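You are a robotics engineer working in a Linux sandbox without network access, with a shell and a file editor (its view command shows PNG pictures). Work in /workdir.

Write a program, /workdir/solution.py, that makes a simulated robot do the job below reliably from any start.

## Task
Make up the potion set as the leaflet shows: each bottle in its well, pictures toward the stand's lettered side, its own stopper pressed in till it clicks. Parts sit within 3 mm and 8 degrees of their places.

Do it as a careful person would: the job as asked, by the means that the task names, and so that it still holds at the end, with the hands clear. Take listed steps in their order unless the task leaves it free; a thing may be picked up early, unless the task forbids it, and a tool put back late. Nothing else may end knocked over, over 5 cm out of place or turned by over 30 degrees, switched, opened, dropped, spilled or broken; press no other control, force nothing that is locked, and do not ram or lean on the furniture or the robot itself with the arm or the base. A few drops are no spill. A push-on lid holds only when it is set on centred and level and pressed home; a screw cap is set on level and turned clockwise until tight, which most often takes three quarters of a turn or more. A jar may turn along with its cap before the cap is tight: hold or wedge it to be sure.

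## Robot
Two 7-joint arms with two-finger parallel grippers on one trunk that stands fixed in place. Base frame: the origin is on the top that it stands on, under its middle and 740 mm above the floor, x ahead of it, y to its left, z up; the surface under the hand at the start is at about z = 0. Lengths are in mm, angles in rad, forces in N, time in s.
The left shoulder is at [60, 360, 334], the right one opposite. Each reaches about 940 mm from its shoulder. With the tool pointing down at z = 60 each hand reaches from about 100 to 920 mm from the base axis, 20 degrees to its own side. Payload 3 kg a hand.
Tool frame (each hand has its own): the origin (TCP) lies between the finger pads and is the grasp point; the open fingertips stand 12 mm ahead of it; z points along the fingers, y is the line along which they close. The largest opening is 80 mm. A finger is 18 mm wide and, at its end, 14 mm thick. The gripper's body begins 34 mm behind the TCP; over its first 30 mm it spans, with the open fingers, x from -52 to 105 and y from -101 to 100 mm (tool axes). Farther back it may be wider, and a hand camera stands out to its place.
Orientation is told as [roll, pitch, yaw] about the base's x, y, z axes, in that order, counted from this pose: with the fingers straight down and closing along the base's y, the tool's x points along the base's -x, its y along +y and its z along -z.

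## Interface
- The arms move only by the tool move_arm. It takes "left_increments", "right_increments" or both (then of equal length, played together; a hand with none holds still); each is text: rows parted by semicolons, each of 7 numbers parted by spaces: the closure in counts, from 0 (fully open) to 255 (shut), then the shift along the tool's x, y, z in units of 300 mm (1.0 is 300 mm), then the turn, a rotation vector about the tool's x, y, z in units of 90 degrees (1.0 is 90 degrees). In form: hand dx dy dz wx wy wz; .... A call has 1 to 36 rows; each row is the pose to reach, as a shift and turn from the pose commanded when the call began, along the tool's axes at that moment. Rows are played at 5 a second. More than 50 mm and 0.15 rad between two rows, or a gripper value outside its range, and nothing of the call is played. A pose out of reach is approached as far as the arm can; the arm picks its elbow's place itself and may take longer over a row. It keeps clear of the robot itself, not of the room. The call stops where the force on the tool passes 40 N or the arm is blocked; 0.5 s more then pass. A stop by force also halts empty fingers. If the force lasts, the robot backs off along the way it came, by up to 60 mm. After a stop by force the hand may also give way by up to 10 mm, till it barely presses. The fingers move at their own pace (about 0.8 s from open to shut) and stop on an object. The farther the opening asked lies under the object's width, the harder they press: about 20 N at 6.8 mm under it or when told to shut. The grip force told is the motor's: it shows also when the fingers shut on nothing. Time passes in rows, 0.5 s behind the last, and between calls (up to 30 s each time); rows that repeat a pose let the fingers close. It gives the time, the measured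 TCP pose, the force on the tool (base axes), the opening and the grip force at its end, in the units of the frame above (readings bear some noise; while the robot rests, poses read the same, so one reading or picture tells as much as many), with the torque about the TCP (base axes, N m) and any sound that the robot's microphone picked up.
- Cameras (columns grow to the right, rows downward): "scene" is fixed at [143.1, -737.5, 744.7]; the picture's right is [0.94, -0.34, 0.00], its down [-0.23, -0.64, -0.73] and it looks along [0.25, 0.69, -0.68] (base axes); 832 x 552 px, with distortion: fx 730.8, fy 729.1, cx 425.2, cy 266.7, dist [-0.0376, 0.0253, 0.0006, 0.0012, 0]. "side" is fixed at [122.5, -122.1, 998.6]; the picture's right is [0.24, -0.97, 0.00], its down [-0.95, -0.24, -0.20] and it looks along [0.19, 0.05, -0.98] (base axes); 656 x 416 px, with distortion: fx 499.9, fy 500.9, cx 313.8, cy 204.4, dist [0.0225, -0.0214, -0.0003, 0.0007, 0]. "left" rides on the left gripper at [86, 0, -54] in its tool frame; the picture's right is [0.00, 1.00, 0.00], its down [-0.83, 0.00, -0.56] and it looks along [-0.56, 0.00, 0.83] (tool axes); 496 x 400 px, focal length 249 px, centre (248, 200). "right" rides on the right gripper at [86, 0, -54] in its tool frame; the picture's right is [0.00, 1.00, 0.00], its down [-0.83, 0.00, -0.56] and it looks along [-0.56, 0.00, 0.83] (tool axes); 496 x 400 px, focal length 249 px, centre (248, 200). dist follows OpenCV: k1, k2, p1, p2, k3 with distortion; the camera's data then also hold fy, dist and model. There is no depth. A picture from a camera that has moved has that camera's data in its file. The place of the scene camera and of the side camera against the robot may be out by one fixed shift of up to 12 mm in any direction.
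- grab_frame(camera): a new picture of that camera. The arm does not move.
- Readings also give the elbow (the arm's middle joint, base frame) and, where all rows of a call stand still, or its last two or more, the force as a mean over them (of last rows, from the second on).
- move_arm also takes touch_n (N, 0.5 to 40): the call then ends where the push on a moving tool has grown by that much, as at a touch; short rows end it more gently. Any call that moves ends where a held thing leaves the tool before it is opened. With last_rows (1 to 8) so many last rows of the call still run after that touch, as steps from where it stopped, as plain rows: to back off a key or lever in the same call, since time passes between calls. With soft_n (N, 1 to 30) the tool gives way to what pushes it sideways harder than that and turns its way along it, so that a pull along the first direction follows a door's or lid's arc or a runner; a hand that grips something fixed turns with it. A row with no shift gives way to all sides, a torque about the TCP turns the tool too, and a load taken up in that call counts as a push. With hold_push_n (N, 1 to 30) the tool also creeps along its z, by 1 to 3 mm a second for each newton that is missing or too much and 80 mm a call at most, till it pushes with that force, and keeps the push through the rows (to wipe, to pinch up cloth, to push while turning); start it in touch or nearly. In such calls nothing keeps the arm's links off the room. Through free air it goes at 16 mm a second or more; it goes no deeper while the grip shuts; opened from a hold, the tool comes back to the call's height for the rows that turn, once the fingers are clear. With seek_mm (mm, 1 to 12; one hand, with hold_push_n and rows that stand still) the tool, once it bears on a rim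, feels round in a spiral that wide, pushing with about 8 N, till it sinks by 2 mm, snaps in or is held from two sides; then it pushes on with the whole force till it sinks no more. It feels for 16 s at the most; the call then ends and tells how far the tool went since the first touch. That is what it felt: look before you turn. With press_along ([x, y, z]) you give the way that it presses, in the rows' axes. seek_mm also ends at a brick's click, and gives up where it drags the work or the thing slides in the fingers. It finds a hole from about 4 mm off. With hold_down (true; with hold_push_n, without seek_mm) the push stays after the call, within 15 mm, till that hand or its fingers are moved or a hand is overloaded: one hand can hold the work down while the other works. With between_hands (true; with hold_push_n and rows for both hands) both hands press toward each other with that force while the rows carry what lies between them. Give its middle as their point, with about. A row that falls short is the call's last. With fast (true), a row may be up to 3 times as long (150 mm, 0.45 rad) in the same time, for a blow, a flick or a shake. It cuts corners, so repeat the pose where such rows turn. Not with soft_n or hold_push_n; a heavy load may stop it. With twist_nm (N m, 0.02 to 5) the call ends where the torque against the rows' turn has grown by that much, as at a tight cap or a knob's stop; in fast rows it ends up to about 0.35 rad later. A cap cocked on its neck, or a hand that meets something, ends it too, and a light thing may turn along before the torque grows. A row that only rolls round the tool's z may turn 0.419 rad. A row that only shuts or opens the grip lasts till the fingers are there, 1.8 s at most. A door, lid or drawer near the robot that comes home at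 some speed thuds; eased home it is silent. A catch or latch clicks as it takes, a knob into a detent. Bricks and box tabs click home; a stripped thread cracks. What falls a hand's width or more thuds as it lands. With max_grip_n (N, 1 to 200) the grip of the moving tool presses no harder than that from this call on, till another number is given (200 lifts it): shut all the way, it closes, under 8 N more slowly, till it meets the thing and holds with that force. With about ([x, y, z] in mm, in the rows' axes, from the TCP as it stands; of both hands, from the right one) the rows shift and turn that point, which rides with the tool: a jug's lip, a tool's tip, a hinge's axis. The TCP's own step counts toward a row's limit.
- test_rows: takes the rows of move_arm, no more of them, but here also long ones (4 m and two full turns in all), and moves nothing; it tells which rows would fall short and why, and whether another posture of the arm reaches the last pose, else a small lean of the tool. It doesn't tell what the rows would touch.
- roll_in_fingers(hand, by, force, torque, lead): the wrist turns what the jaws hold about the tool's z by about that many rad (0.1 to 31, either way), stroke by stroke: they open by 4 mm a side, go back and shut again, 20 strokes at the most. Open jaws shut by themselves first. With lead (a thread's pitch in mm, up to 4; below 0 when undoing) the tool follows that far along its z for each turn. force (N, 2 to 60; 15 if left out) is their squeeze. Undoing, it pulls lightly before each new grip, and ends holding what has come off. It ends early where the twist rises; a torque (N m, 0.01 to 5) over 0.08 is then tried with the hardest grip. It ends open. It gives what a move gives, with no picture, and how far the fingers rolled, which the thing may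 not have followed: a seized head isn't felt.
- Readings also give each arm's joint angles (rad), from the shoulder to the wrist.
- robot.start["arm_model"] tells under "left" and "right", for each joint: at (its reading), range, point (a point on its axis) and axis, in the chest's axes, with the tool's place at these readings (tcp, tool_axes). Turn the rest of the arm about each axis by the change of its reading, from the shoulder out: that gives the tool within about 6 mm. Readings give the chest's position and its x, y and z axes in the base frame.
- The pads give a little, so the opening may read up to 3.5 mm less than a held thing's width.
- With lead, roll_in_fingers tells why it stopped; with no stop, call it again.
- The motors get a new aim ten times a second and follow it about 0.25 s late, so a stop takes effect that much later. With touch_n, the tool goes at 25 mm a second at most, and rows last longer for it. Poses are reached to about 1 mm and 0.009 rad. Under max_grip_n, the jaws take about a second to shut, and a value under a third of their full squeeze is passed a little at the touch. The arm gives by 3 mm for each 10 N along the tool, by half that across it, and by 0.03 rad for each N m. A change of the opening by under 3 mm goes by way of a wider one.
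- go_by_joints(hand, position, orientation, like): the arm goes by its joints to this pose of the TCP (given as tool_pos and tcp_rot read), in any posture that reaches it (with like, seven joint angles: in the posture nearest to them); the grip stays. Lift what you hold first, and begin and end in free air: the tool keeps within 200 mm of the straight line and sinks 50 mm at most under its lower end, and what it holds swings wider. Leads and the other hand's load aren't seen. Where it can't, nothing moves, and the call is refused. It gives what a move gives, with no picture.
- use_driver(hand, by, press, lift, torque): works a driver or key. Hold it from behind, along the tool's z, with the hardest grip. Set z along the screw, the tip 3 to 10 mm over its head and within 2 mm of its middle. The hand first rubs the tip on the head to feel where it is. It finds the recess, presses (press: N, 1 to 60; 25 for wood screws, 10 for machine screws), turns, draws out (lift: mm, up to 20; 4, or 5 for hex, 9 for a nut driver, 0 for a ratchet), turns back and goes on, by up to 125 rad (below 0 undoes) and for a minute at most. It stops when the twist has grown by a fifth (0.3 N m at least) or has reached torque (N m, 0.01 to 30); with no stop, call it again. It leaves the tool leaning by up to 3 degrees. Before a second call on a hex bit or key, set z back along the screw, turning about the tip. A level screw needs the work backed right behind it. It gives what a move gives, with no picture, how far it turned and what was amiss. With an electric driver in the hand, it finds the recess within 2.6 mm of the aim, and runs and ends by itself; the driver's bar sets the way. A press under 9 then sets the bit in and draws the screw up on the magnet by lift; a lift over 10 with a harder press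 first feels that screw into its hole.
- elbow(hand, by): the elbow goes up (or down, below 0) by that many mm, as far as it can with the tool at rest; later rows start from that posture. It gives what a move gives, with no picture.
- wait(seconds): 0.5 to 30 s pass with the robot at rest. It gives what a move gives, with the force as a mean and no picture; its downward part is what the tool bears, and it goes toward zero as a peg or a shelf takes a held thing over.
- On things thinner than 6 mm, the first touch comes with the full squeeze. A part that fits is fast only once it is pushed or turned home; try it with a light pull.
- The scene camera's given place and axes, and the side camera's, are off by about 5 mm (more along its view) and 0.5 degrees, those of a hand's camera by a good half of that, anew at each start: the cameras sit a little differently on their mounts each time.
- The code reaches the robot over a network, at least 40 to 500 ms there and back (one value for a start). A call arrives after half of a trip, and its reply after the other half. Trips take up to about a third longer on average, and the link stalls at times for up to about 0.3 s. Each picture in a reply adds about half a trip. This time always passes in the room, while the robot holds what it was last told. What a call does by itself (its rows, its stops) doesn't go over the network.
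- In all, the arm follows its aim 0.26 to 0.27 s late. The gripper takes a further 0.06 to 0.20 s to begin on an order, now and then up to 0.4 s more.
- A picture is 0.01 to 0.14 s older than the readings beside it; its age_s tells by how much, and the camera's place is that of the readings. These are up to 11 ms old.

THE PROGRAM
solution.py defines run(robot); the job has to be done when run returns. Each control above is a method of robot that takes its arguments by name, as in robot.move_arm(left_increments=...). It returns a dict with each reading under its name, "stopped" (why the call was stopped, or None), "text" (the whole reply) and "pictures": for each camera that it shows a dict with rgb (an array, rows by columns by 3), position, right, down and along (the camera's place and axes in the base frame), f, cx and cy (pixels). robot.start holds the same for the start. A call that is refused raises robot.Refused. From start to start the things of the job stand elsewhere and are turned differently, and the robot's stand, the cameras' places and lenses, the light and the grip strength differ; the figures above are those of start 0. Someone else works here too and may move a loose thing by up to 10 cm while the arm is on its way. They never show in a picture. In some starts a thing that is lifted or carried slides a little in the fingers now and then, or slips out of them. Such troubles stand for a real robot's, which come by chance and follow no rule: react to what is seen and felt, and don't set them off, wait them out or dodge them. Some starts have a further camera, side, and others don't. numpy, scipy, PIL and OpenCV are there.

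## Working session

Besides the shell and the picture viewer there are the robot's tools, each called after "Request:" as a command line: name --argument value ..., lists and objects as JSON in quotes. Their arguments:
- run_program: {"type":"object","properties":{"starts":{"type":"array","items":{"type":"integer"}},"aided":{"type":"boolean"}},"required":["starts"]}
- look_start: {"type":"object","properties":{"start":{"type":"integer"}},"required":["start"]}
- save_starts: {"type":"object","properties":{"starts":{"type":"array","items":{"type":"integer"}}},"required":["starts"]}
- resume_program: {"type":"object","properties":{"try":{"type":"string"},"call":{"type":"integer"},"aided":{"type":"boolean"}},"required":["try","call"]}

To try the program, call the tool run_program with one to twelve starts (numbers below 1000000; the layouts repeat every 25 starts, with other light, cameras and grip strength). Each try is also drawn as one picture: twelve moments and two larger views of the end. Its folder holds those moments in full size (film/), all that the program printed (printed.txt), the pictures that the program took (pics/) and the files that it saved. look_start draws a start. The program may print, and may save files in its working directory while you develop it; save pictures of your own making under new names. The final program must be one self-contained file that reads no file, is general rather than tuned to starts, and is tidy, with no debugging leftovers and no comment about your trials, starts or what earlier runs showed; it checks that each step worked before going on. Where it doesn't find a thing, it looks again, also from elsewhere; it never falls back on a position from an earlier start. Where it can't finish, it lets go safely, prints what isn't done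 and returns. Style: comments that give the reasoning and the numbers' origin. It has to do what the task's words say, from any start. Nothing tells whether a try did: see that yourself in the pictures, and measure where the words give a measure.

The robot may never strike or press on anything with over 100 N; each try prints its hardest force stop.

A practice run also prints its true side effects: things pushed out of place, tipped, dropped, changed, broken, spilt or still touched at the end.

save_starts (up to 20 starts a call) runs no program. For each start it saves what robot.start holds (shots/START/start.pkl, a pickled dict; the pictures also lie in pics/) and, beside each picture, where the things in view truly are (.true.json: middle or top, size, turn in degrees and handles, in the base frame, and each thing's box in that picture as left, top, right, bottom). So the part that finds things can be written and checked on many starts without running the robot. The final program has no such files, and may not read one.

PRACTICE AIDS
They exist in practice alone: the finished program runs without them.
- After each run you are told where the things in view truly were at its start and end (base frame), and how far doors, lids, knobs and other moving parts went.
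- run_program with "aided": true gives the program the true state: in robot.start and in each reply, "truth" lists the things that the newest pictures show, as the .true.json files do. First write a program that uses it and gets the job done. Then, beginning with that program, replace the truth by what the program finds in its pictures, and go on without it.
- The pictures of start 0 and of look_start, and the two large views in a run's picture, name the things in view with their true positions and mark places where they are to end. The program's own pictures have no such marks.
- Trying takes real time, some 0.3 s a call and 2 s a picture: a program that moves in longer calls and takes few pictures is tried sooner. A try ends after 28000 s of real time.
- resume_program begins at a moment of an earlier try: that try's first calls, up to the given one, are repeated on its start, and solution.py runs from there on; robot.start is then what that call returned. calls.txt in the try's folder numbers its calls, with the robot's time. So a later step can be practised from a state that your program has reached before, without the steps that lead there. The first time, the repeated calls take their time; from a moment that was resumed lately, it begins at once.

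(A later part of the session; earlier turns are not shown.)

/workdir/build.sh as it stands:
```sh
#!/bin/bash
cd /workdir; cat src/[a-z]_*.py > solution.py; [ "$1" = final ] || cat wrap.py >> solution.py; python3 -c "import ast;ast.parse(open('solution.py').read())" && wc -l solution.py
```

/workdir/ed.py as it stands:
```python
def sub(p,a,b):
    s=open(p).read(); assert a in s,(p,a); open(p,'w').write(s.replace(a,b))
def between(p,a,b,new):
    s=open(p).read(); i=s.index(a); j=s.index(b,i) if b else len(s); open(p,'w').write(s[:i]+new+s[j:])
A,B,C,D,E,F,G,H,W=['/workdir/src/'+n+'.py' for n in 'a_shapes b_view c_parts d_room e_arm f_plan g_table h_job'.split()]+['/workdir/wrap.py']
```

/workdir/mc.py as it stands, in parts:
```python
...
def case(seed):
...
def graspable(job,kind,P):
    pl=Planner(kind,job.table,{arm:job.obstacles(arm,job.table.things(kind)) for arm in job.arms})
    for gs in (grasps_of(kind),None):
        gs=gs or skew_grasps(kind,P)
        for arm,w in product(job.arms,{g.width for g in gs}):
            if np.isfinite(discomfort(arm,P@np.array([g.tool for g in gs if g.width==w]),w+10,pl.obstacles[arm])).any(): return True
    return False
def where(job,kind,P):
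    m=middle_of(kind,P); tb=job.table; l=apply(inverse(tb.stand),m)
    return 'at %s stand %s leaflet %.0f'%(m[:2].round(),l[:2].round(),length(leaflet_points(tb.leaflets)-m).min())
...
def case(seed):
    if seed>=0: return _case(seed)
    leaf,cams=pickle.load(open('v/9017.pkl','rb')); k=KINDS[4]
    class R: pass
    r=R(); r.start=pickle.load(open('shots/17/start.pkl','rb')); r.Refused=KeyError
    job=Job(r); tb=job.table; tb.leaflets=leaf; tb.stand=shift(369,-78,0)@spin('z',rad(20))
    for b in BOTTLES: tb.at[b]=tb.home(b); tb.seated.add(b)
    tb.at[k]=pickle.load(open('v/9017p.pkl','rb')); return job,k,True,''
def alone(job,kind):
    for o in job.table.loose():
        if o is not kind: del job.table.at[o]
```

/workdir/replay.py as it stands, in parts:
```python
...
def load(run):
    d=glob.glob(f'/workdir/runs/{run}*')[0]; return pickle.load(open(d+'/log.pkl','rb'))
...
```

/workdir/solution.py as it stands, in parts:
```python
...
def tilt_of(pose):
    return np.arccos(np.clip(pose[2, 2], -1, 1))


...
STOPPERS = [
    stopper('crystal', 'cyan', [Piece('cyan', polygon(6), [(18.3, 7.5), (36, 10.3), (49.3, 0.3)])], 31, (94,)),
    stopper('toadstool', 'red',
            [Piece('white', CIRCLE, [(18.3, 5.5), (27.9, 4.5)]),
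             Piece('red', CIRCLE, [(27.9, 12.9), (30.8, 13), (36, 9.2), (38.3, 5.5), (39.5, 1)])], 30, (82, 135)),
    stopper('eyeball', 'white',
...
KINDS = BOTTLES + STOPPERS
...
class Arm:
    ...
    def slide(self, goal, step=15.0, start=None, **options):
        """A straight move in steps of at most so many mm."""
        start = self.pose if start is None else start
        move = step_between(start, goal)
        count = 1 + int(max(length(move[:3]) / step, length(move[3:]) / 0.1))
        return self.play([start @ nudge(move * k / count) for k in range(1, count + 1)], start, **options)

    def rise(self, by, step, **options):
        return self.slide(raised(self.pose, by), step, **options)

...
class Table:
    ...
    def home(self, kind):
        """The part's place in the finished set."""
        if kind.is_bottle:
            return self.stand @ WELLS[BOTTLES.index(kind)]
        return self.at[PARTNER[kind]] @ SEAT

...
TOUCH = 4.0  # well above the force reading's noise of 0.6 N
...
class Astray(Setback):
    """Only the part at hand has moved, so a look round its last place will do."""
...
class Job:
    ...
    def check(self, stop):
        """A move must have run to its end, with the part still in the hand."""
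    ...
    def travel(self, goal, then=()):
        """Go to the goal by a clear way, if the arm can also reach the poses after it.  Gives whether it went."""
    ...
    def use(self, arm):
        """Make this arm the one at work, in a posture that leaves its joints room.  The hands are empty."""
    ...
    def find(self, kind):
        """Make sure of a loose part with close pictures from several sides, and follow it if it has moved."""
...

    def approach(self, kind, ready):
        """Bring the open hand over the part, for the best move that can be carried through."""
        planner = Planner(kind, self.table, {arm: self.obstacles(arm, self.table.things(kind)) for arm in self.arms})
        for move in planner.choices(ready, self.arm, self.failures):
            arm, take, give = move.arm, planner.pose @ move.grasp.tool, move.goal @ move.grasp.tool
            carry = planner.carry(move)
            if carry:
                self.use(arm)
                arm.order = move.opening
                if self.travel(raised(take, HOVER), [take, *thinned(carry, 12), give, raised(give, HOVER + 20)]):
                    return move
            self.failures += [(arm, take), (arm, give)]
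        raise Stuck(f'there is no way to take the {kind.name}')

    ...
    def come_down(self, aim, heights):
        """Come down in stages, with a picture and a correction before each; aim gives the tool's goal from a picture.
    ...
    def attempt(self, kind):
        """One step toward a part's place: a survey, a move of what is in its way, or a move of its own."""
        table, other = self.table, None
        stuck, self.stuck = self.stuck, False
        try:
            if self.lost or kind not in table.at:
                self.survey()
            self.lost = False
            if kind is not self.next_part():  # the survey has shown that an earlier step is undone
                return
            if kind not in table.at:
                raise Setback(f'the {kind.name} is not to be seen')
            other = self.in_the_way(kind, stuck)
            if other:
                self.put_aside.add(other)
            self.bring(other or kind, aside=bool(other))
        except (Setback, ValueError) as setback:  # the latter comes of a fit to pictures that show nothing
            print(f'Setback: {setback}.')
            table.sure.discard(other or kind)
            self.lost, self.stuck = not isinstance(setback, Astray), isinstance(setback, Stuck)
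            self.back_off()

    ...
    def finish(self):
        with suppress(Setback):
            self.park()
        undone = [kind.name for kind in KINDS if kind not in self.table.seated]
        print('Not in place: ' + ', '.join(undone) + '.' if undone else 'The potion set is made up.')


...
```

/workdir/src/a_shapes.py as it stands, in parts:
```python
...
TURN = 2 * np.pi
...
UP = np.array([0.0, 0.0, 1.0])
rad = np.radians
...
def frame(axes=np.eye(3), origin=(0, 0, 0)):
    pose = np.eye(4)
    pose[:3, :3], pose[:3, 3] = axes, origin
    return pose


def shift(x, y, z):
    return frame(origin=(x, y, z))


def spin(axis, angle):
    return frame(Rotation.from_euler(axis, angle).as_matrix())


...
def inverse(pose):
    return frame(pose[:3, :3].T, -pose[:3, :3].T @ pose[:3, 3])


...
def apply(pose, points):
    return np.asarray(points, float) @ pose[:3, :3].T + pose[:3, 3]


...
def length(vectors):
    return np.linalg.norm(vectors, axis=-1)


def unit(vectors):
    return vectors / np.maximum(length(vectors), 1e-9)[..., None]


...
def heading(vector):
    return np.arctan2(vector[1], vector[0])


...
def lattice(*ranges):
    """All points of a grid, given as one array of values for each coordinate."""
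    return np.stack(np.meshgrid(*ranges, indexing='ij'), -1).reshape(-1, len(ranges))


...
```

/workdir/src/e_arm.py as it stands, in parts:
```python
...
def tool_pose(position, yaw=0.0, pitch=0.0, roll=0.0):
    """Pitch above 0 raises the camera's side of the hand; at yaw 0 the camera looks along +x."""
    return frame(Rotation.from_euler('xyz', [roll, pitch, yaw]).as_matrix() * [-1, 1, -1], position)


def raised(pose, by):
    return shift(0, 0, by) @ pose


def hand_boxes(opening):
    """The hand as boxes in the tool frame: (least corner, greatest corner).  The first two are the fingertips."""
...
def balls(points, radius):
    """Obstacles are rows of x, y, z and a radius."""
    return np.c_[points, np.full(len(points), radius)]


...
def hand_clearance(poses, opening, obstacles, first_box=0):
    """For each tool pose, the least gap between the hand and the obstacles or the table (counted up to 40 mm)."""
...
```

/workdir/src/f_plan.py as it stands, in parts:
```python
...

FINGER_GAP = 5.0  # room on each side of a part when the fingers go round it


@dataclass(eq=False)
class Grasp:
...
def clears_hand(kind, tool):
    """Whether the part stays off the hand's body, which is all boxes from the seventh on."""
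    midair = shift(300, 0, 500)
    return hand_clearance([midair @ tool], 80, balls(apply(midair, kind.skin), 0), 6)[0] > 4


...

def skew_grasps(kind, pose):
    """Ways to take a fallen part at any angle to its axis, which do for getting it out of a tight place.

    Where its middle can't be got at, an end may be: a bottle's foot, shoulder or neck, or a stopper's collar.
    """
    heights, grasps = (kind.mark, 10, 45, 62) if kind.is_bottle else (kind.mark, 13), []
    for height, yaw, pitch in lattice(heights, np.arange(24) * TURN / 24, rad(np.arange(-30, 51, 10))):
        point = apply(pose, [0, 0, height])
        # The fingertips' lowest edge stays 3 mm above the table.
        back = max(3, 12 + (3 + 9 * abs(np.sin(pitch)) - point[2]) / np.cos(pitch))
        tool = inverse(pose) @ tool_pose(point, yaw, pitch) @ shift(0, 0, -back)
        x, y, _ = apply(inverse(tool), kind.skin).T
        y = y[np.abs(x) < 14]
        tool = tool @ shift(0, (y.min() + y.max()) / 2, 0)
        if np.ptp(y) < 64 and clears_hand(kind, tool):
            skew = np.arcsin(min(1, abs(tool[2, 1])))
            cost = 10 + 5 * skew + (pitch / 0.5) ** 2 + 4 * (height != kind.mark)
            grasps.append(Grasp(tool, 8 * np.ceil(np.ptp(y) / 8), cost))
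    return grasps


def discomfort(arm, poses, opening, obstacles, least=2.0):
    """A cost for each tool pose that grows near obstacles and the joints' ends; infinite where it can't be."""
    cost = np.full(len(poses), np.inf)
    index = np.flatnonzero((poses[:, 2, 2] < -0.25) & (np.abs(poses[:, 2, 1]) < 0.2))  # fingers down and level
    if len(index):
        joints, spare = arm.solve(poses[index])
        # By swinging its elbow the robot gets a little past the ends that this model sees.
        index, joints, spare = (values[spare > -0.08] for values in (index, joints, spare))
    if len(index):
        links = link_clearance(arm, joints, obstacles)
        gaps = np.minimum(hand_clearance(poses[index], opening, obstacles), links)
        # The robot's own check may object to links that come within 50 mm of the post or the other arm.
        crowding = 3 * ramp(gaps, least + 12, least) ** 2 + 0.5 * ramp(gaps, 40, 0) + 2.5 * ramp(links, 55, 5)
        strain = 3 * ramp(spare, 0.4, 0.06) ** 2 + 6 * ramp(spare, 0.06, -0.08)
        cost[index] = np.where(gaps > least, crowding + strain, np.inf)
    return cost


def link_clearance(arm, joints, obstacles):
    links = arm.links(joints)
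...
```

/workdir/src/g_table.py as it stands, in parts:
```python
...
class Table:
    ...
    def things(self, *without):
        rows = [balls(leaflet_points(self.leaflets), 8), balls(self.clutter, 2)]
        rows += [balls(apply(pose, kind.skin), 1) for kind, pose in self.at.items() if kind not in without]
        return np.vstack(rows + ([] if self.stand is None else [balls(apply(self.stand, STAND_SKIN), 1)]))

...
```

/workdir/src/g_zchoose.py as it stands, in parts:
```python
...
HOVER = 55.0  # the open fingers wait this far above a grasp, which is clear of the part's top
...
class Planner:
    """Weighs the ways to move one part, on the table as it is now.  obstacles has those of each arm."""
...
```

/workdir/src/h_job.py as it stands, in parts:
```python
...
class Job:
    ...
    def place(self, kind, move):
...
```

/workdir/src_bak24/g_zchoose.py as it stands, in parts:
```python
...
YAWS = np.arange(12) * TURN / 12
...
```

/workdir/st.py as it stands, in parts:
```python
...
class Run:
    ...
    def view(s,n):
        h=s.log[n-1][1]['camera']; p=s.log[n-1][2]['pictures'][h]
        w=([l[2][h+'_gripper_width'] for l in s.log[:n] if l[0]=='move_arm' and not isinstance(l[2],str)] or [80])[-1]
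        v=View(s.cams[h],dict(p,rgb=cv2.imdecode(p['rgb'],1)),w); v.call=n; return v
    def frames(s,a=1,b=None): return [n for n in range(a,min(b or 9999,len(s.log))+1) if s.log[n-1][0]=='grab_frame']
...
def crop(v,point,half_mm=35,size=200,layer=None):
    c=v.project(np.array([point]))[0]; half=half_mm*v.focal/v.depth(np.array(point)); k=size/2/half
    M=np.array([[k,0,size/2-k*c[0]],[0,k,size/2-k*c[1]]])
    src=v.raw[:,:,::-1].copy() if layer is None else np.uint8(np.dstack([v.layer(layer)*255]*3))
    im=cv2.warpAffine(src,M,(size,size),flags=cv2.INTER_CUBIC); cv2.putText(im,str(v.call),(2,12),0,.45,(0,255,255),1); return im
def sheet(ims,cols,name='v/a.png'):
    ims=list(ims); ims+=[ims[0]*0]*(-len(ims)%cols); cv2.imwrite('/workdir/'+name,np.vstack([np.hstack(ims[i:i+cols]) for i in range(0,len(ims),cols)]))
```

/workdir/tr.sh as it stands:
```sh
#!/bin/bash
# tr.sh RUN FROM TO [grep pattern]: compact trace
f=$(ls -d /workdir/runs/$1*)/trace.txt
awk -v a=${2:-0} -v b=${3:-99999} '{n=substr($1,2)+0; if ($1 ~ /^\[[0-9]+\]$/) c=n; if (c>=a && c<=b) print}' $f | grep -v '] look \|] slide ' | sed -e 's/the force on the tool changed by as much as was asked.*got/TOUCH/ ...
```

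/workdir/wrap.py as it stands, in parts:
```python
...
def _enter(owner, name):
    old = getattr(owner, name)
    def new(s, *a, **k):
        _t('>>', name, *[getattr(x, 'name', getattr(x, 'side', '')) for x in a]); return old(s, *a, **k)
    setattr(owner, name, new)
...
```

```bash
cd /workdir; cp -r src src_bak44; python3 - <<'E'
exec(open('ed.py').read())
Z='/workdir/src/g_zchoose.py'
between(F,'def skew_grasps','def discomfort','''def skew_grasps(kind, pose):
    """Ways to take a fallen part at any angle to its axis, which do for getting it out of a tight place.

    Where its middle can't be got at, an end may be: a bottle's foot, shoulder or neck, or a stopper's collar.
    Along the stand's side the pads may also be 6 mm off its axis, which is still well within their 18 mm.
    """
    heights, grasps = (kind.mark, 10, 45, 62) if kind.is_bottle else (kind.mark, 13), []
    yaws = heading(pose[:, 2]) + np.arange(24) * TURN / 24
    for height, yaw, pitch, aside in lattice(heights, yaws, rad(np.arange(-30, 71, 10)), (-6, 0, 6)):
        point = apply(pose, [0, 0, height]) + apply(spin('z', yaw), [aside, 0, 0])
        # The fingertips' lowest edge stays 3 mm above the table.
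        back = max(3, 12 + (3 + 9 * abs(np.sin(pitch)) - point[2]) / np.cos(pitch))
        tool = inverse(pose) @ tool_pose(point, yaw, pitch) @ shift(0, 0, -back)
        x, y, _ = apply(inverse(tool), kind.skin).T
        y = y[np.abs(x) < 14]
        tool = tool @ shift(0, (y.min() + y.max()) / 2, 0)
        if np.ptp(y) < WIDEST + 1 and clears_hand(kind, tool):
            skew = np.arcsin(min(1, abs(tool[2, 1])))
            cost = 10 + 5 * skew + (pitch / 0.5) ** 2 + 4 * (height != kind.mark) + abs(aside)
            grasps.append(Grasp(tool, min(WIDEST, 8 * np.ceil(np.ptp(y) / 8)), cost))
    return grasps


def pushers(skin, way, opening):
    """Tool poses, at any turn and slant, that have the lower fingertip 4 mm behind a part and 3 mm above the table."""
    boxes, poses = hand_boxes(opening)[:6], []
    fingers = np.array([lattice(*box.T) for box in boxes]).reshape(-1, 3)
    across = np.cross(UP, way)
    for yaw, pitch, roll in lattice(np.arange(24) * TURN / 24, rad([-15, 0, 20, 40]), rad([-35, -20, -8, 8, 20, 35])):
        pose = tool_pose((0, 0, 0), yaw, pitch, roll)
        corners = apply(pose, fingers)
        lift = 3 - corners[:, 2].min()
        # Of an open hand only the lower finger pushes, and of that only what is not above the part.
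        acting = corners[(corners[:, 2] + lift < skin[:, 2].max()) & (opening * fingers[:, 1] * pose[2, 1] <= 0)]
        along = (skin @ way).min() - 4 - (acting @ way).max()
        middle = (skin.mean(0) - acting.mean(0)) @ across
        poses += [shift(*along * way + (middle + aside) * across + lift * UP) @ pose for aside in (-7, 0, 7)]
    return np.array(poses)


''')
sub(F,'''FINGER_GAP = 5.0  # room on each side of a part when the fingers go round it
''','''FINGER_GAP = 5.0  # room on each side of a part when the fingers go round it
WIDEST = 80 - 2 * FINGER_GAP
''')
sub(F,'''def discomfort(arm, poses, opening, obstacles, least=2.0):''','''def discomfort(arm, poses, opening, obstacles, least=2.0, slant=0.2):''')
sub(F,'''(np.abs(poses[:, 2, 1]) < 0.2))''','''(np.abs(poses[:, 2, 1]) < slant))''')
open(Z,'a').write('''
    def shoves(self):
        """Ways to push a part that can't be gripped out into the open with a fingertip, the best first.

        Each is its cost, the arm, the hand's opening, and the tool's poses at the start and the end.
        """
        skin, shoves = apply(self.pose, self.kind.skin), []
        steps = np.arange(0, 61, 10)
        for (arm, obstacles), yaw in product(self.obstacles.items(), np.arange(24) * TURN / 24):
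            way = (self.table.stand @ spin('z', yaw))[:3, 0]
            near = obstacles[length(obstacles[:, :3] - skin.mean(0)) - obstacles[:, 3] < 220]
            gaps = np.array([(length(skin[:, None] + step * way - near[:, :3]) - near[:, 3]).min(0) for step in steps])
            # The part may glide along what it lies against, but is not pushed into it.
            free = np.logical_and.accumulate(gaps.min(1, initial=40) > gaps[0].min(initial=3) - 3)
            crowding = np.log(1 + np.exp(-gaps / 25).sum(1))
            for opening in (0, 80) if free[2] else ():
                starts = pushers(skin, way, opening)
                costs = 3 * (1 + starts[:, 2, 2])
                path = [(0, height) for height in (0, 20, HOVER)] + [(step + 4, 0) for step in steps[free][1:]]
                for number, (step, height) in enumerate(path):
                    around = obstacles if step else np.vstack([obstacles, balls(skin, 0)])
                    poses = shift(*step * way + height * UP) @ starts
                    clear = hand_clearance(poses, opening, around) > 2
                    starts, costs, poses = starts[clear], costs[clear], poses[clear]
                    if step > 20 and len(starts):
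                        total = costs + 15 * (crowding[number - 2] - crowding[0]) + sum(
                            0.5 * discomfort(arm, end, opening, obstacles, slant=0.6) for end in (starts, poses))
                        shoves.append((total.min(), arm, opening, starts[total.argmin()], poses[total.argmin()]))
        return sorted((shove for shove in shoves if np.isfinite(shove[0])), key=score_of)
''')
E
cat > t112.py <<'E'
exec(open('mc.py').read())
for seed in [-1,234,278,474,548,554,217,137,486][int(sys.argv[1])::2]:
    job,kind,touched,f=case(seed); P=job.table.at[kind]; alone(job,kind)
    print(seed,kind.name,where(job,kind,P))
    for n in range(4):
        t0=time.time(); pl=Planner(kind,job.table,{arm:job.obstacles(arm,job.table.things(kind)) for arm in job.arms}); S=pl.shoves()
        if not S: print('   none %.0fs'%(time.time()-t0)); break
        c,arm,o,a,b=S[0]; d=(b-a)[:3,3]; P=job.table.at[kind]=shift(*d-4*unit(d))@P; dt=time.time()-t0; g=graspable(job,kind,P)
        print('   %d options %.0fs cost %.1f'%(len(S),dt,c),arm.side,o,np.degrees(Rotation.from_matrix(a[:3,:3]*[-1,1,-1]).as_euler('xyz')).round(),d.round(),'->',where(job,kind,P),g,flush=True)
        if g: break
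E
export OMP_NUM_THREADS=1 OPENBLAS_NUM_THREADS=1; time (timeout 550 python3 t112.py 0 > v/m0.txt 2>&1 & timeout 550 python3 t112.py 1 > v/m1.txt 2>&1; wait); cat v/m0.txt v/m1.txt
```

```text
-1 crystal stopper at [452. -91.] stand [ 73. -41.] leaflet 59
   22 options 273s cost 2.7 left 80 [ -8.  20. -60.] [32. 12.  0.] -> at [480. -81.] stand [103. -41.] leaflet 32 False
   none 220s
278 toadstool stopper at [69.  7.] stand [-254.  180.] leaflet 443
   7 options 43s cost 2.3 left 80 [  8.  40. -60.] [-2. 24.  0.] -> at [68. 27.] stand [-249.  200.] leaflet 445 False
234 eyeball stopper at [71.  7.] stand [ -67. -211.] leaflet 379
   15 options 54s cost 0.6 right 80 [-8. 40. 60.] [  1. -34.   0.] -> at [ 72. -23.] stand [ -37. -211.] leaflet 381 False
   49 options 69s cost -1.1 left 80 [  8.  40. -60.] [14. 62.  0.] -> at [85. 36.] stand [ -95. -196.] leaflet 361 True
474 eyeball stopper at [413. -83.] stand [-80.  47.] leaflet 113
   120 options 381s cost -11.1 left 80 [ -35.  -15. -165.] [-1. 64.  0.] -> at [411. -23.] stand [-140.   47.] leaflet 117 True
real	9m10.013s
user	18m4.935s
sys	0m4.400s
```

```bash
cd /workdir; python3 - <<'E'
exec(open('ed.py').read())
Z='/workdir/src/g_zchoose.py'
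between(F,'def pushers','def discomfort','')
between(Z,'    def shoves',None,'''    def drags(self):
        """Ways to draw a lying part out into the open under the shut fingertips, the best first.

        It goes along its own axis, since crosswise it would roll out from under them.
        Each way is its cost, the arm, and the tool's poses at the start and the end.
        """
        kind, pose, drags = self.kind, self.pose, []
        skin, point = apply(pose, kind.skin), apply(pose, [0, 0, 22])
        slants = rad(np.arange(-20, 21, 10))
        touches = np.array([tool_pose(point, *angles) @ shift(0, 0, -point[2] - 12)
                            for angles in lattice(heading(pose[:, 2]) + YAWS, slants, slants)])
        for arm, obstacles in self.obstacles.items():
            def effort(poses, arm=arm, obstacles=obstacles):
                return discomfort(arm, poses, 0, obstacles, slant=0.4)

            def gaps(move, obstacles=obstacles):
                return cKDTree(apply(move, skin)).query(obstacles[:, :3])[0] - obstacles[:, 3]

            touching = effort(touches) + effort(raised(touches, 30)) + 20 * (1 + touches[:, 2, 2])
            for turn in rad([-10, 0, 10, 170, 180, 190]):
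                starts, costs, before = touches, touching, gaps(frame())
                for distance in range(10, 91, 10):
                    move = shift(*distance * spin('z', heading(pose[:, 2]) + turn)[:3, 0])
                    starts, costs = starts[np.isfinite(costs)], costs[np.isfinite(costs)]
                    # The part may glide along what it lies against, but is not drawn into it.
                    if not len(starts) or gaps(move).min() < min(before.min(), 3) - 3:
                        break
                    costs = costs + 0.05 * effort(move @ starts)
                    crowding = np.log(np.exp(-gaps(move) / 25).sum() / np.exp(-before / 25).sum())
                    best = starts[costs.argmin()]
                    drags.append((costs.min() + 15 * crowding - distance / 10, arm, best, move @ best))
        return sorted((drag for drag in drags if np.isfinite(drag[0])), key=score_of)
''')
E
sed -i 's/pl.shoves()/pl.drags()/; s/shift(\*d-4\*unit(d))/shift(*d)/' t112.py; grep -n "^YAWS" src/*.py
export OMP_NUM_THREADS=1 OPENBLAS_NUM_THREADS=1; time (timeout 550 python3 t112.py 0 > v/m0.txt 2>&1 & timeout 550 python3 t112.py 1 > v/m1.txt 2>&1; wait); cat v/m0.txt v/m1.txt; cat res7013.py
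```

```text
src/a_shapes.py:22:YAWS = np.arange(12) * TURN / 12
-1 crystal stopper at [452. -91.] stand [ 73. -41.] leaflet 59
Traceback (most recent call last):
  File "/workdir/t112.py", line 8, in <module>
    c,arm,o,a,b=S[0]; d=(b-a)[:3,3]; P=job.table.at[kind]=shift(*d)@P; dt=time.time()-t0; g=graspable(job,kind,P)
    ^^^^^^^^^^^
ValueError: not enough values to unpack (expected 5, got 4)
234 eyeball stopper at [71.  7.] stand [ -67. -211.] leaflet 379
   none 1s
474 eyeball stopper at [413. -83.] stand [-80.  47.] leaflet 113
Traceback (most recent call last):
  File "/workdir/t112.py", line 8, in <module>
    c,arm,o,a,b=S[0]; d=(b-a)[:3,3]; P=job.table.at[kind]=shift(*d)@P; dt=time.time()-t0; g=graspable(job,kind,P)
    ^^^^^^^^^^^
ValueError: not enough values to unpack (expected 5, got 4)

def _resume(robot):
    start = pickle.load(open('/workdir/shots/7013/start.pkl', 'rb'))
    stand, leaflets, cams = pickle.load(open('/workdir/v/t7013.pkl', 'rb'))
    robot.start = dict(start, **robot.start)
    job = Job(robot); tb = job.table; tb.stand, tb.leaflets = stand, leaflets
    for a in job.arms:
        a.camera.mount, a.camera.grey, a.camera.calibrated = cams[a.side]; a.order = min(80, a.opening + 0.4)
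    for o in KINDS[:6]: tb.at[o] = tb.home(o); tb.seated.add(o); tb.shown[o] = []
    job.arm = min(job.arms, key=lambda a: a.pose[2, 3])
    job.work(); job.finish()
real	0m7.233s
user	0m10.954s
sys	0m0.279s
```

Request:
save_starts --starts '[9017]'

```text
shots/9017: start.pkl, pics/000_scene.true.json, pics/000_right.true.json, pics/000_left.true.json, pics/000_side.true.json
```

```bash
cd /workdir; sed -i 's/c,arm,o,a,b=S\[0\]/c,arm,a,b=S[0]; o=0/' t112.py
export OMP_NUM_THREADS=1 OPENBLAS_NUM_THREADS=1; time (timeout 550 python3 t112.py 0 > v/m0.txt 2>&1 & timeout 550 python3 t112.py 1 > v/m1.txt 2>&1; wait); cat v/m0.txt v/m1.txt; sed -n 298,310p runs/044_start9017/calls.txt | cut -c1-120
```

```text
-1 crystal stopper at [452. -91.] stand [ 73. -41.] leaflet 59
   52 options 4s cost -10.7 right 0 [ 20.  20. -34.] [-73. -53.   0.] -> at [ 379. -144.] stand [-13. -66.] leaflet 131 True
278 toadstool stopper at [69.  7.] stand [-254.  180.] leaflet 443
   none 1s
548 round bottle at [276. -61.] stand [-81.  47.] leaflet 238
   62 options 10s cost -15.3 left 0 [-10. -10. -47.] [83. 35.  0.] -> at [358. -26.] stand [ 9. 52.] leaflet 155 True
217 eyeball stopper at [518. 142.] stand [-315.  139.] leaflet 31
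   32 options 4s cost -1.2 left 0 [ 20.   0. -50.] [-15.  26.   0.] -> at [503. 168.] stand [-341.  122.] leaflet 51 True
486 eyeball stopper at [71.  8.] stand [136. 318.] leaflet 439
   none 1s
234 eyeball stopper at [71.  7.] stand [ -67. -211.] leaflet 379
   none 1s
474 eyeball stopper at [413. -83.] stand [-80.  47.] leaflet 113
   84 options 6s cost -29.7 right 0 [-20.  20. -31.] [17. 88.  0.] -> at [430.   6.] stand [-168.   66.] leaflet 101 True
554 pumpkin stopper at [ 527. -114.] stand [106.  59.] leaflet 42
   46 options 6s cost -7.6 left 0 [-20. -10.   8.] [17. 78.  0.] -> at [544. -35.] stand [120. 138.] leaflet 22 True
137 eyeball stopper at [447. -31.] stand [127. -10.] leaflet 80
   76 options 8s cost -34.8 right 0 [-10.  20.  78.] [-84.  33.   0.] -> at [363.   2.] stand [159.  74.] leaflet 158 True
298 392.1 s move_arm
299 392.2 s grab_frame
300 394.5 s test_rows
301 394.6 s test_rows
302 400.6 s move_arm
303 400.7 s grab_frame
304 414.1 s move_arm
305 414.3 s test_rows
306 414.4 s test_rows
307 418.5 s move_arm
308 418.6 s grab_frame
309 418.8 s test_rows
310 418.9 s test_rows
real	0m26.266s
user	0m49.440s
sys	0m0.437s
```

```bash
cd /workdir; python3 - <<'E'
exec(open('ed.py').read())
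Z='/workdir/src/g_zchoose.py'
sub(Z,'+ 20 * (1 + touches[:, 2, 2])','+ 50 * (1 + touches[:, 2, 2])')
sub(H,'''        planner = Planner(kind, self.table, {arm: self.obstacles(arm, self.table.things(kind)) for arm in self.arms})
''','''        planner = self.planner(kind)
''')
sub(H,'''    def approach(self, kind, ready):''','''    def planner(self, kind):
        return Planner(kind, self.table, {arm: self.obstacles(arm, self.table.things(kind)) for arm in self.arms})

    def draw_out(self, kind):
        """Draw a lying part out of a tight place with the shut fingertips, which hold it better than the table does."""
        self.find(kind)
        for _, arm, start, end in self.planner(kind).drags()[:30:3]:
            self.use(arm)
            arm.order = 0.0
            if self.travel(raised(start, 30), [start, end, raised(end, 30)]):
                if self.come_down(lambda _, start=start: start, (22, 14)):
                    raise Astray(f'the fingers met something on the way to the {kind.name}')
                if arm.rise(-20, 1.5, touch_n=TOUCH):
                    arm.slide(end @ inverse(start) @ arm.pose, 4, touch_n=3 * TOUCH)
                self.check(arm.rise(30, 3))
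                self.table.at[kind] = shift(*(arm.pose - start)[:2, 3], 0) @ self.table.at[kind]
                self.table.sure.discard(kind)
                self.failures.clear()
                return

    def approach(self, kind, ready):''')
sub(H,'''            if other:
                self.put_aside.add(other)
''','''            if other:
                self.put_aside.add(other)
            elif stuck and tilt_of(table.at[kind]) > 1:
                self.draw_out(kind)
''')
E
cat > res9017.py <<'E'

def _resume(robot):
    start = pickle.load(open('/workdir/shots/9017/start.pkl', 'rb'))
    leaflets, cams = pickle.load(open('/workdir/v/9017.pkl', 'rb'))
    robot.start = dict(start, **robot.start)
    job = Job(robot); tb = job.table; tb.stand, tb.leaflets = shift(369, -78, 0) @ spin('z', rad(20)), leaflets
    for a in job.arms:
        a.camera.mount, a.camera.grey = cams[a.side]; a.camera.calibrated = True; a.order = min(80, a.opening + 0.4)
    for o in KINDS[:4]: tb.at[o] = tb.home(o); tb.seated.add(o); tb.shown[o] = []
    job.arm = min(job.arms, key=lambda a: a.pose[2, 3])
    job.attempts = dict.fromkeys(KINDS, 9)
    for _ in range(6):
        if KINDS[4] not in tb.seated: job.attempt(KINDS[4])
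    job.finish()
_enter(Job, 'draw_out')
E
./build.sh; cat res9017.py >> solution.py
```

```text
2370 solution.py
```

Request:
resume_program --try "044_start9017" --call 304

```text
start 9017: the program ran to its end; ended at 1269 s after 539 calls; force stops 0; side effects: none; picture: runs/046_start9017/film.png
truly, at the start (base frame, mm): potion stand middle [368.0, -78.0, 10.0], turned 20.0 degrees; round potion bottle middle [234.0, 33.0, 35.0], turned 156.0 degrees; square potion bottle middle [111.0, -150.0, 35.0], turned -173.0 degrees; six-sided potion bottle middle [355.0, 78.0, 35.0], turned 62.0 degrees; oval potion bottle middle [334.0, 193.0, 35.0], turned 16.0 degrees; toadstool stopper middle [92.0, 56.0, 20.0], turned 79.0 degrees; pumpkin stopper middle [388.0, -211.0, 21.0], turned -138.0 degrees; crystal stopper middle [325.0, -270.0, 25.0], turned -96.0 degrees; eyeball stopper middle [41.0, -145.0, 20.0], turned -122.0 degrees; leaflet middle [606.0, -123.0, 133.0], turned -91.0 degrees; leaflet middle [595.0, 433.0, 133.0], turned -90.0 degrees; ghost shade middle [346.0, 303.0, 48.0], turned -100.0 degrees
truly, at the end (base frame, mm): potion stand middle [369.0, -77.0, 10.0], turned 20.0 degrees; round potion bottle middle [343.0, -87.0, 39.0], turned 16.0 degrees; square potion bottle middle [448.0, -48.0, 39.0], turned 20.0 degrees; six-sided potion bottle middle [290.0, -107.0, 39.0], turned 20.0 degrees; oval potion bottle middle [395.0, -67.0, 39.0], turned 19.0 degrees; toadstool stopper middle [92.0, 56.0, 20.0], turned 79.0 degrees; pumpkin stopper middle [388.0, -211.0, 21.0], turned -138.0 degrees; crystal stopper middle [450.0, -92.0, 10.0], turned 120.0 degrees; eyeball stopper middle [41.0, -145.0, 20.0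], turned -122.0 degrees
Setback: there is no way to take the crystal stopper.
Setback: there is no way to take the crystal stopper.
Setback: there is no way to take the crystal stopper.
Setback: there is no way to take the crystal stopper.
Setback: there is no way to take the crystal stopper.
Setback: there is no way to take the crystal stopper.
Not in place: crystal stopper, toadstool stopper, eyeball stopper, pumpkin stopper.
calls 539 real 680 s ['328660']
```

```bash
cd /workdir; grep -n ">> draw_out" runs/046_start9017/trace.txt; n=$(grep -m1 ">> draw_out" runs/046_start9017/trace.txt | sed 's/\[\([0-9]*\).*/\1/'); W=230 ./tr.sh 046_start9017 $n $((n+45)) 'move|SETB|search_p'
```

```text
90:[111] >> draw_out crystal stopper
177:[206] >> draw_out crystal stopper
265:[303] >> draw_out crystal stopper
353:[400] >> draw_out crystal stopper
436:[489] >> draw_out crystal stopper
[111] search_part crystal stopper [473.57 -80.97 11.12] yaw 27.5 tilt 93.5 score 0.46
[111] search_part toadstool stopper [92.41 55.73 -0. ] yaw -0.0 tilt 0.0 score 0.51
[111] search_part pumpkin stopper [ 388.09 -210.89 0. ] yaw -0.0 tilt 0.0 score 0.69
[111] search_part eyeball stopper [ 40.76 -144.91 -0. ] yaw -0.0 tilt 0.0 score 0.47
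[114] move right 11 {} t 575.0 [441.6, -59.9, 170.6] [0.0, 0.124, 0.436] F [0.8, 0.5, 0.1] w 79.9 0.0 
[118] move right 17 {} t 579.9 [482.5, -122.1, 163.9] [0.0, -0.141, 2.356] F [0.7, 0.4, -1.0] w 79.9 0.0 
[119] search_part crystal stopper [473.62 -79.97 11.94] yaw 27.7 tilt 93.9 score 0.65
[119] search_propped crystal stopper [473.75 -80.16 11.21] yaw -55.7 tilt 93.4 score 0.68
[122] move right 22 {} t 587.1 [423.3, -39.4, 112.1] [0.002, -0.365, -2.269] F [-0.6, -0.7, -1.1] w 79.9 0.0 
[123] search_part crystal stopper [473.99 -80.26 11.92] yaw 26.7 tilt 93.9 score 0.67
[123] search_propped crystal stopper [473.94 -80.36 11.83] yaw -54.2 tilt 94.4 score 0.69
[126] move right 27 {} t 596.2 [392.8, -109.4, 109.9] [0.002, -0.368, 1.485] F [0.8, 0.9, -0.2] w 79.9 0.1 
[127] search_part crystal stopper [473.94 -80.54 11.39] yaw 25.3 tilt 92.7 score 0.67
[127] search_propped crystal stopper [473.87 -80.46 11.37] yaw -57.2 tilt 93.0 score 0.69
[130] move right 12 {} t 607.2 [360.5, -108.3, 240.2] [-0.002, 0.002, 0.698] F [0.3, 0.1, -0.3] w 79.9 0.0 
[136] move left 14 {} t 617.4 [448.9, -97.1, 61.1] [0.351, 0.173, -1.112] F [0.1, 0.0, 0.5] w 0.0 29.3 
[138] move left 3 T t 618.8 [448.8, -95.6, 52.9] [0.347, 0.181, -1.112] F [-0.2, 0.7, -0.3] w 0.0 29.5 
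[140] move left 3 T t 620.1 [449.8, -97.2, 45.5] [0.351, 0.173, -1.112] F [0.0, -0.5, -0.7] w 0.0 30.0 
[141] move left 14 T t 622.6 [450.4, -97.3, 34.2] [0.351, 0.171, -1.112] F [0.5, -0.2, 0.9] w 0.0 30.0 ["stopped in row 9 (left hand): TOUCH"]
[142] move left 23 {'touch_n': 12.0} t 627.9 [376.9, -150.4, 33.8] [0.351, 0.173, -1.112] F [1.2, -0.1, 0.3] w 0.0 29.1 
[143] move left 11 {} t 630.7 [377.4, -150.7, 64.7] [0.351, 0.171, -1.112] F [0.6, -0.1, -0.1] w 0.0 29.7 
[146] move left 10 {} t 633.9 [379.7, -141.9, 171.9] [-0.001, 0.118, -1.042] F [0.5, 0.2, -0.3] w 0.0 29.6 
[150] move left 19 {} t 639.0 [406.0, -206.8, 165.0] [-0.003, -0.136, 3.053] F [-0.4, 0.1, -0.2] w 0.0 29.5 
[151] search_part crystal stopper [474.23 -80.64 11.28] yaw 27.1 tilt 93.4 score 0.55
[151] search_propped crystal stopper [473.83 -80.78 11.54] yaw -55.0 tilt 93.9 score 0.61
[154] move left 10 {} t 644.2 [437.4, -49.4, 115.3] [-0.004, -0.148, -2.793] F [0.0, -0.3, -0.2] w 0.0 29.6 
[155] search_part crystal stopper [473.77 -80.76 11.57] yaw 28.1 tilt 94.0 score 0.63
[155] search_propped crystal stopper [473.79 -80.81 11.72] yaw -55.0 tilt 94.1 score 0.68
```

```bash
cd /workdir; python3 - <<'E'
exec(open('ed.py').read())
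sub(H,'''                    arm.slide(end @ inverse(start) @ arm.pose, 4, touch_n=3 * TOUCH)
''','''                    arm.rise(-2, 1)  # the hand gives way after a touch; this presses with some 4 N again
                    arm.slide(end @ inverse(start) @ arm.pose, 4, touch_n=3 * TOUCH)
''')
sub('res9017.py','''    job.attempts = dict.fromkeys(KINDS, 9)
    for _ in range(6):''','''    job.attempts = dict.fromkeys(KINDS, 9)
    st = pickle.load(open('/workdir/runs/046_start9017/states.pkl', 'rb')); st = st[min(st)]
    for k in STOPPERS: tb.at[k] = st['at'][k.name]; tb.shown[k] = []
    tb.clutter = st['clutter']; job.lost, job.stuck = False, True
    for _ in range(2):''')
E
./build.sh; cat res9017.py >> solution.py
```

```text
2371 solution.py
```

Request:
resume_program --try "044_start9017" --call 304

```text
start 9017: the program ran to its end; ended at 675 s after 151 calls; force stops 0; side effects: none; picture: runs/047_start9017/film.png
truly, at the start (base frame, mm): potion stand middle [368.0, -78.0, 10.0], turned 20.0 degrees; round potion bottle middle [234.0, 33.0, 35.0], turned 156.0 degrees; square potion bottle middle [111.0, -150.0, 35.0], turned -173.0 degrees; six-sided potion bottle middle [355.0, 78.0, 35.0], turned 62.0 degrees; oval potion bottle middle [334.0, 193.0, 35.0], turned 16.0 degrees; toadstool stopper middle [92.0, 56.0, 20.0], turned 79.0 degrees; pumpkin stopper middle [388.0, -211.0, 21.0], turned -138.0 degrees; crystal stopper middle [325.0, -270.0, 25.0], turned -96.0 degrees; eyeball stopper middle [41.0, -145.0, 20.0], turned -122.0 degrees; leaflet middle [606.0, -123.0, 133.0], turned -91.0 degrees; leaflet middle [595.0, 433.0, 133.0], turned -90.0 degrees; ghost shade middle [346.0, 303.0, 48.0], turned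 -100.0 degrees
truly, at the end (base frame, mm): potion stand middle [369.0, -77.0, 10.0], turned 20.0 degrees; round potion bottle middle [343.0, -87.0, 39.0], turned 16.0 degrees; square potion bottle middle [448.0, -48.0, 39.0], turned 20.0 degrees; six-sided potion bottle middle [290.0, -107.0, 39.0], turned 20.0 degrees; oval potion bottle middle [395.0, -67.0, 39.0], turned 19.0 degrees; toadstool stopper middle [92.0, 56.0, 20.0], turned 79.0 degrees; pumpkin stopper middle [388.0, -211.0, 21.0], turned -138.0 degrees; crystal stopper middle [454.0, -88.0, 10.0], turned 119.0 degrees; eyeball stopper middle [41.0, -145.0, 20.0], turned -122.0 degrees
Setback: there is no way to take the crystal stopper.
Setback: there is no way to take the crystal stopper.
Not in place: crystal stopper, toadstool stopper, eyeball stopper, pumpkin stopper.
calls 151 real 217 s ['277288']
```

```bash
cd /workdir; W=230 ./tr.sh 047_start9017 0 200 'move.* w 0.0|SETB|search_prop' | head -24; cat > t113.py <<'E'
exec(open('st.py').read())
r=Run(sys.argv[1]); ims=[]
for n in r.frames(int(sys.argv[2]),int(sys.argv[3])):
    v=r.view(n); ims.append(crop(v,np.array([453,-91,10.]),70,280)[::-1,::-1])
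sheet(ims,4)
E
python3 t113.py 047 16 48
```

```text
[8] search_propped crystal stopper [473.93 -80.48 11.24] yaw -37.3 tilt 92.6 score 0.59
[12] search_propped crystal stopper [473.84 -80.37 11.44] yaw -49.7 tilt 92.0 score 0.62
[16] search_propped crystal stopper [473.79 -80.27 11.34] yaw -47.7 tilt 92.1 score 0.62
[25] move left 14 {} t 461.8 [448.1, -97.0, 61.5] [0.349, 0.169, -1.093] F [0.3, 0.3, -0.1] w 0.0 30.1 
[27] move left 3 T t 463.2 [449.2, -96.1, 53.2] [0.346, 0.178, -1.103] F [-0.3, 0.6, -0.3] w 0.0 29.7 
[29] move left 3 T t 464.6 [450.5, -96.0, 45.2] [0.354, 0.171, -1.096] F [0.5, -0.2, 0.4] w 0.0 29.7 
[30] move left 14 T t 467.2 [451.3, -96.0, 34.7] [0.353, 0.171, -1.096] F [-0.8, -0.4, 1.0] w 0.0 30.1 ["stopped in row 10 (left hand): TOUCH"]
[31] move left 3 {} t 468.4 [451.5, -96.4, 34.4] [0.353, 0.171, -1.095] F [-0.6, -0.5, 2.9] w 0.0 29.1 
[32] move left 23 {'touch_n': 12.0} t 473.7 [378.5, -150.8, 33.1] [0.354, 0.171, -1.094] F [0.0, -0.8, -0.8] w 0.0 29.6 
[33] move left 10 {} t 476.3 [378.8, -151.1, 63.5] [0.354, 0.171, -1.094] F [-0.2, 0.1, 0.7] w 0.0 29.7 
[36] move left 10 {} t 479.5 [380.3, -143.0, 170.6] [0.003, 0.127, -1.047] F [0.7, -0.1, -0.7] w 0.0 29.3 
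[40] move left 21 {} t 485.0 [414.1, -236.6, 151.9] [0.005, -0.367, 2.789] F [-0.5, 0.5, 0.5] w 0.0 29.8 
[41] search_propped crystal stopper [475.77 -79.96 12.86] yaw -45.1 tilt 95.9 score 0.58
[44] move left 12 {} t 490.1 [437.7, -50.8, 116.4] [0.0, -0.141, -2.793] F [0.5, -0.3, 1.0] w 0.0 29.6 
[45] search_propped crystal stopper [475.9 -80.3 13.23] yaw -45.4 tilt 96.2 score 0.59
[48] move left 17 {} t 496.6 [402.5, -59.0, 111.4] [-0.002, -0.361, -1.742] F [-0.6, -0.7, 0.6] w 0.0 29.8 
[49] search_propped crystal stopper [475.6 -80.07 12.64] yaw -50.7 tilt 94.0 score 0.60
[49] SETBACK there is no way to take the crystal stopper
[50] move left 2 {} t 516.6 [402.4, -58.5, 130.3] [-0.002, -0.361, -1.742] F [0.0, 0.4, -0.1] w 0.0 29.2 
[104] search_propped crystal stopper [474.82 -80.15 10.43] yaw 101.9 tilt 93.6 score 0.66
[108] search_propped crystal stopper [474.97 -80.25 11.43] yaw 91.5 tilt 94.8 score 0.64
[112] search_propped crystal stopper [474.89 -80.25 11.1 ] yaw -59.3 tilt 93.1 score 0.66
[121] move left 14 {} t 609.2 [449.9, -96.2, 61.4] [0.344, 0.173, -1.147] F [0.4, 0.6, -0.1] w 0.0 29.7 
[123] move left 3 T t 610.6 [449.7, -94.7, 53.1] [0.352, 0.176, -1.143] F [0.7, 0.4, 0.6] w 0.0 29.4 
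```

View /workdir/v/a.png

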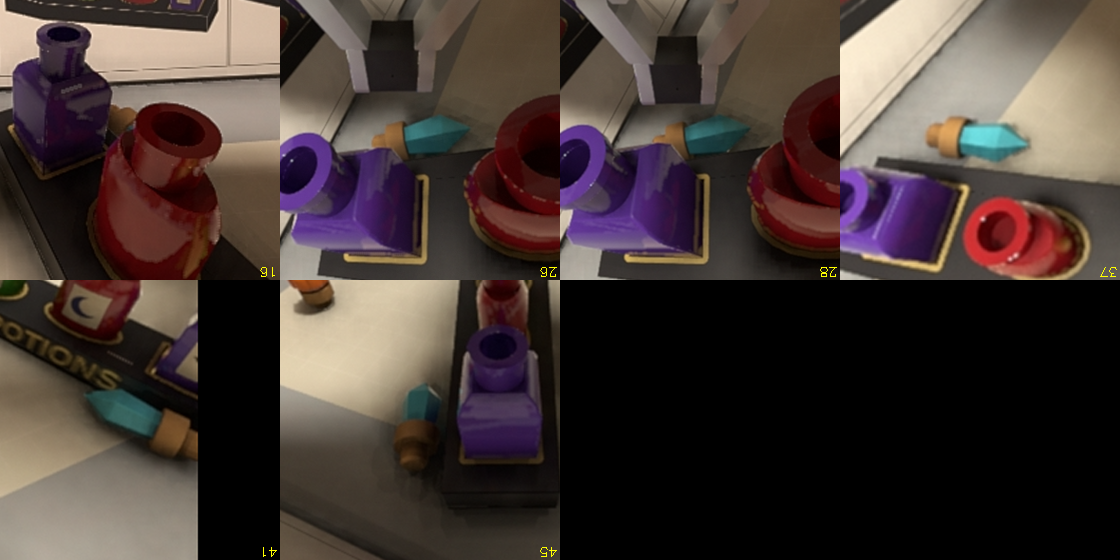

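```bash
cd /workdir; python3 - <<'E'
exec(open('ed.py').read())
Z='/workdir/src/g_zchoose.py'
sub(F,'def discomfort','''def pushers(kind, pose, way):
    """Tool poses, at any turn and slant, that have the shut fingertips 4 mm behind a lying part, down to its axis."""
    skin, middle = apply(pose, kind.skin), apply(pose, [0, 0, kind.height / 2])
    tips, slants, poses = lattice([-9, 9], [-14, 14], [0, 12]), rad(np.arange(-30, 31, 10)), []
    for angles in lattice(heading(way) + YAWS, slants, slants):
        tool = tool_pose(middle + 3 * UP, *angles) @ shift(0, 0, -12)
        behind = (skin @ way).min() - 4 - (apply(tool, tips) @ way).max()
        poses += [shift(*behind * way + aside * np.cross(UP, way)) @ tool for aside in (-7, 0, 7)]
    return np.array(poses)


def discomfort''')
between(Z,'    def drags',None,'''    def shoves(self):
        """Ways to push a lying part out into the open, the best first.

        It goes along its own axis, since crosswise it would roll off.  Each
        way is its cost, the arm, and the tool's poses at the start and the end.
        """
        skin, shoves = apply(self.pose, self.kind.skin), []
        for (arm, obstacles), end in product(self.obstacles.items(), (-1, 1)):
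            def effort(poses, arm=arm, obstacles=obstacles):
                return discomfort(arm, poses, 0, obstacles, slant=0.55)

            def gaps(move, obstacles=obstacles):
                return cKDTree(apply(move, skin)).query(obstacles[:, :3])[0] - obstacles[:, 3]

            way = end * unit(self.pose[:3, 2] * [1, 1, 0])
            behind, before = pushers(self.kind, self.pose, way), gaps(frame())
            reaching = effort(behind) + 20 * (1 + behind[:, 2, 2])
            reaching[np.isfinite(reaching)] += effort(raised(behind[np.isfinite(reaching)], HOVER))
            for turn in rad([-10, 0, 10]):
                starts, costs = behind, reaching
                for distance in range(10, 91, 10):
                    move = shift(*distance * apply(spin('z', turn), way))
                    starts, costs = starts[np.isfinite(costs)], costs[np.isfinite(costs)]
                    # The part may glide along what it lies against, but is not pushed into it.
                    if not len(starts) or gaps(move).min() < min(before.min(), 3) - 3:
                        break
                    costs = costs + 0.05 * effort(move @ starts)
                    crowding = np.log(np.exp(-gaps(move) / 25).sum() / np.exp(-before / 25).sum())
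                    best = starts[costs.argmin()]
                    shoves.append((costs.min() + 15 * crowding - distance / 10, arm, best, move @ best))
        return sorted((shove for shove in shoves if np.isfinite(shove[0])), key=score_of)
''')
E
sed -i 's/pl.drags()/pl.shoves()/; s/shift(\*d)@P/shift(*d-5*unit(d))@P/' t112.py
export OMP_NUM_THREADS=1 OPENBLAS_NUM_THREADS=1; time (timeout 550 python3 t112.py 0 > v/m0.txt 2>&1 & timeout 550 python3 t112.py 1 > v/m1.txt 2>&1; wait); cat v/m0.txt v/m1.txt
```

```text
-1 crystal stopper at [452. -91.] stand [ 73. -41.] leaflet 59
   14 options 13s cost 0.1 left 0 [-20. -20. 116.] [29.  8.  0.] -> at [476. -84.] stand [ 98. -42.] leaflet 36 False
   none 13s
278 toadstool stopper at [69.  7.] stand [-254.  180.] leaflet 443
   6 options 4s cost 6.2 right 0 [-20.  30.   7.] [  3. -10.   0.] -> at [71.  2.] stand [-254.  175.] leaflet 442 False
   6 options 4s cost 6.1 left 0 [20. 30.  7.] [ 1. 10.  0.] -> at [71.  7.] stand [-252.  180.] leaflet 441 False
   9 options 3s cost 5.8 right 0 [-20.  30.   7.] [  3. -10.   0.] -> at [72.  2.] stand [-253.  175.] leaflet 440 False
   6 options 3s cost 5.7 left 0 [20. 30.  7.] [ 1. 10.  0.] -> at [73.  7.] stand [-251.  180.] leaflet 440 False
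548 round bottle at [276. -61.] stand [-81.  47.] leaflet 238
   56 options 11s cost -13.0 left 0 [  0.  10. 133.] [83. 35.  0.] -> at [354. -28.] stand [ 4. 52.] leaflet 160 True
217 eyeball stopper at [518. 142.] stand [-315.  139.] leaflet 31
   6 options 14s cost 2.5 right 0 [-10.   0. -20.] [ 5. -9.  0.] -> at [521. 138.] stand [-311.  141.] leaflet 28 False
   none 13s
486 eyeball stopper at [71.  8.] stand [136. 318.] leaflet 439
   none 3s
234 eyeball stopper at [71.  7.] stand [ -67. -211.] leaflet 379
   2 options 4s cost 6.0 right 0 [  20.  -20. -178.] [ -3. -10.   0.] -> at [70.  2.] stand [ -62. -213.] leaflet 381 False
   4 options 4s cost 6.9 right 0 [-20.  30. -28.] [ -3. -10.   0.] -> at [68. -2.] stand [ -57. -215.] leaflet 383 False
   2 options 3s cost 6.9 right 0 [-20.  30. -28.] [ -3. -10.   0.] -> at [67. -7.] stand [ -53. -216.] leaflet 385 False
   6 options 4s cost 7.9 right 0 [-20.  30. -28.] [-5. -9.  0.] -> at [ 64. -12.] stand [ -48. -219.] leaflet 388 False
474 eyeball stopper at [413. -83.] stand [-80.  47.] leaflet 113
   74 options 20s cost -25.1 left 0 [ -10.  -10. -151.] [ 2. 90.  0.] -> at [414.   2.] stand [-165.   50.] leaflet 116 True
554 pumpkin stopper at [ 527. -114.] stand [106.  59.] leaflet 42
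   20 options 17s cost 3.8 right 0 [-20. -10.  38.] [-5. -8.  0.] -> at [ 525. -118.] stand [104.  54.] leaflet 45 False
   8 options 15s cost 4.1 right 0 [-20. -10.  38.] [-5. -8.  0.] -> at [ 522. -122.] stand [101.  50.] leaflet 48 False
   28 options 17s cost 4.5 right 0 [-20.   0.  38.] [-5. -8.  0.] -> at [ 519. -126.] stand [99. 46.] leaflet 50 False
   24 options 16s cost 4.5 right 0 [-20.   0.  38.] [-5. -8.  0.] -> at [ 517. -131.] stand [96. 41.] leaflet 53 False
137 eyeball stopper at [447. -31.] stand [127. -10.] leaflet 80
   44 options 20s cost -34.6 left 0 [-20.   0.  18.] [-84.  33.   0.] -> at [368.   0.] stand [157.  70.] leaflet 153 True
real	2m40.341s
user	4m21.243s
sys	0m2.343s
```

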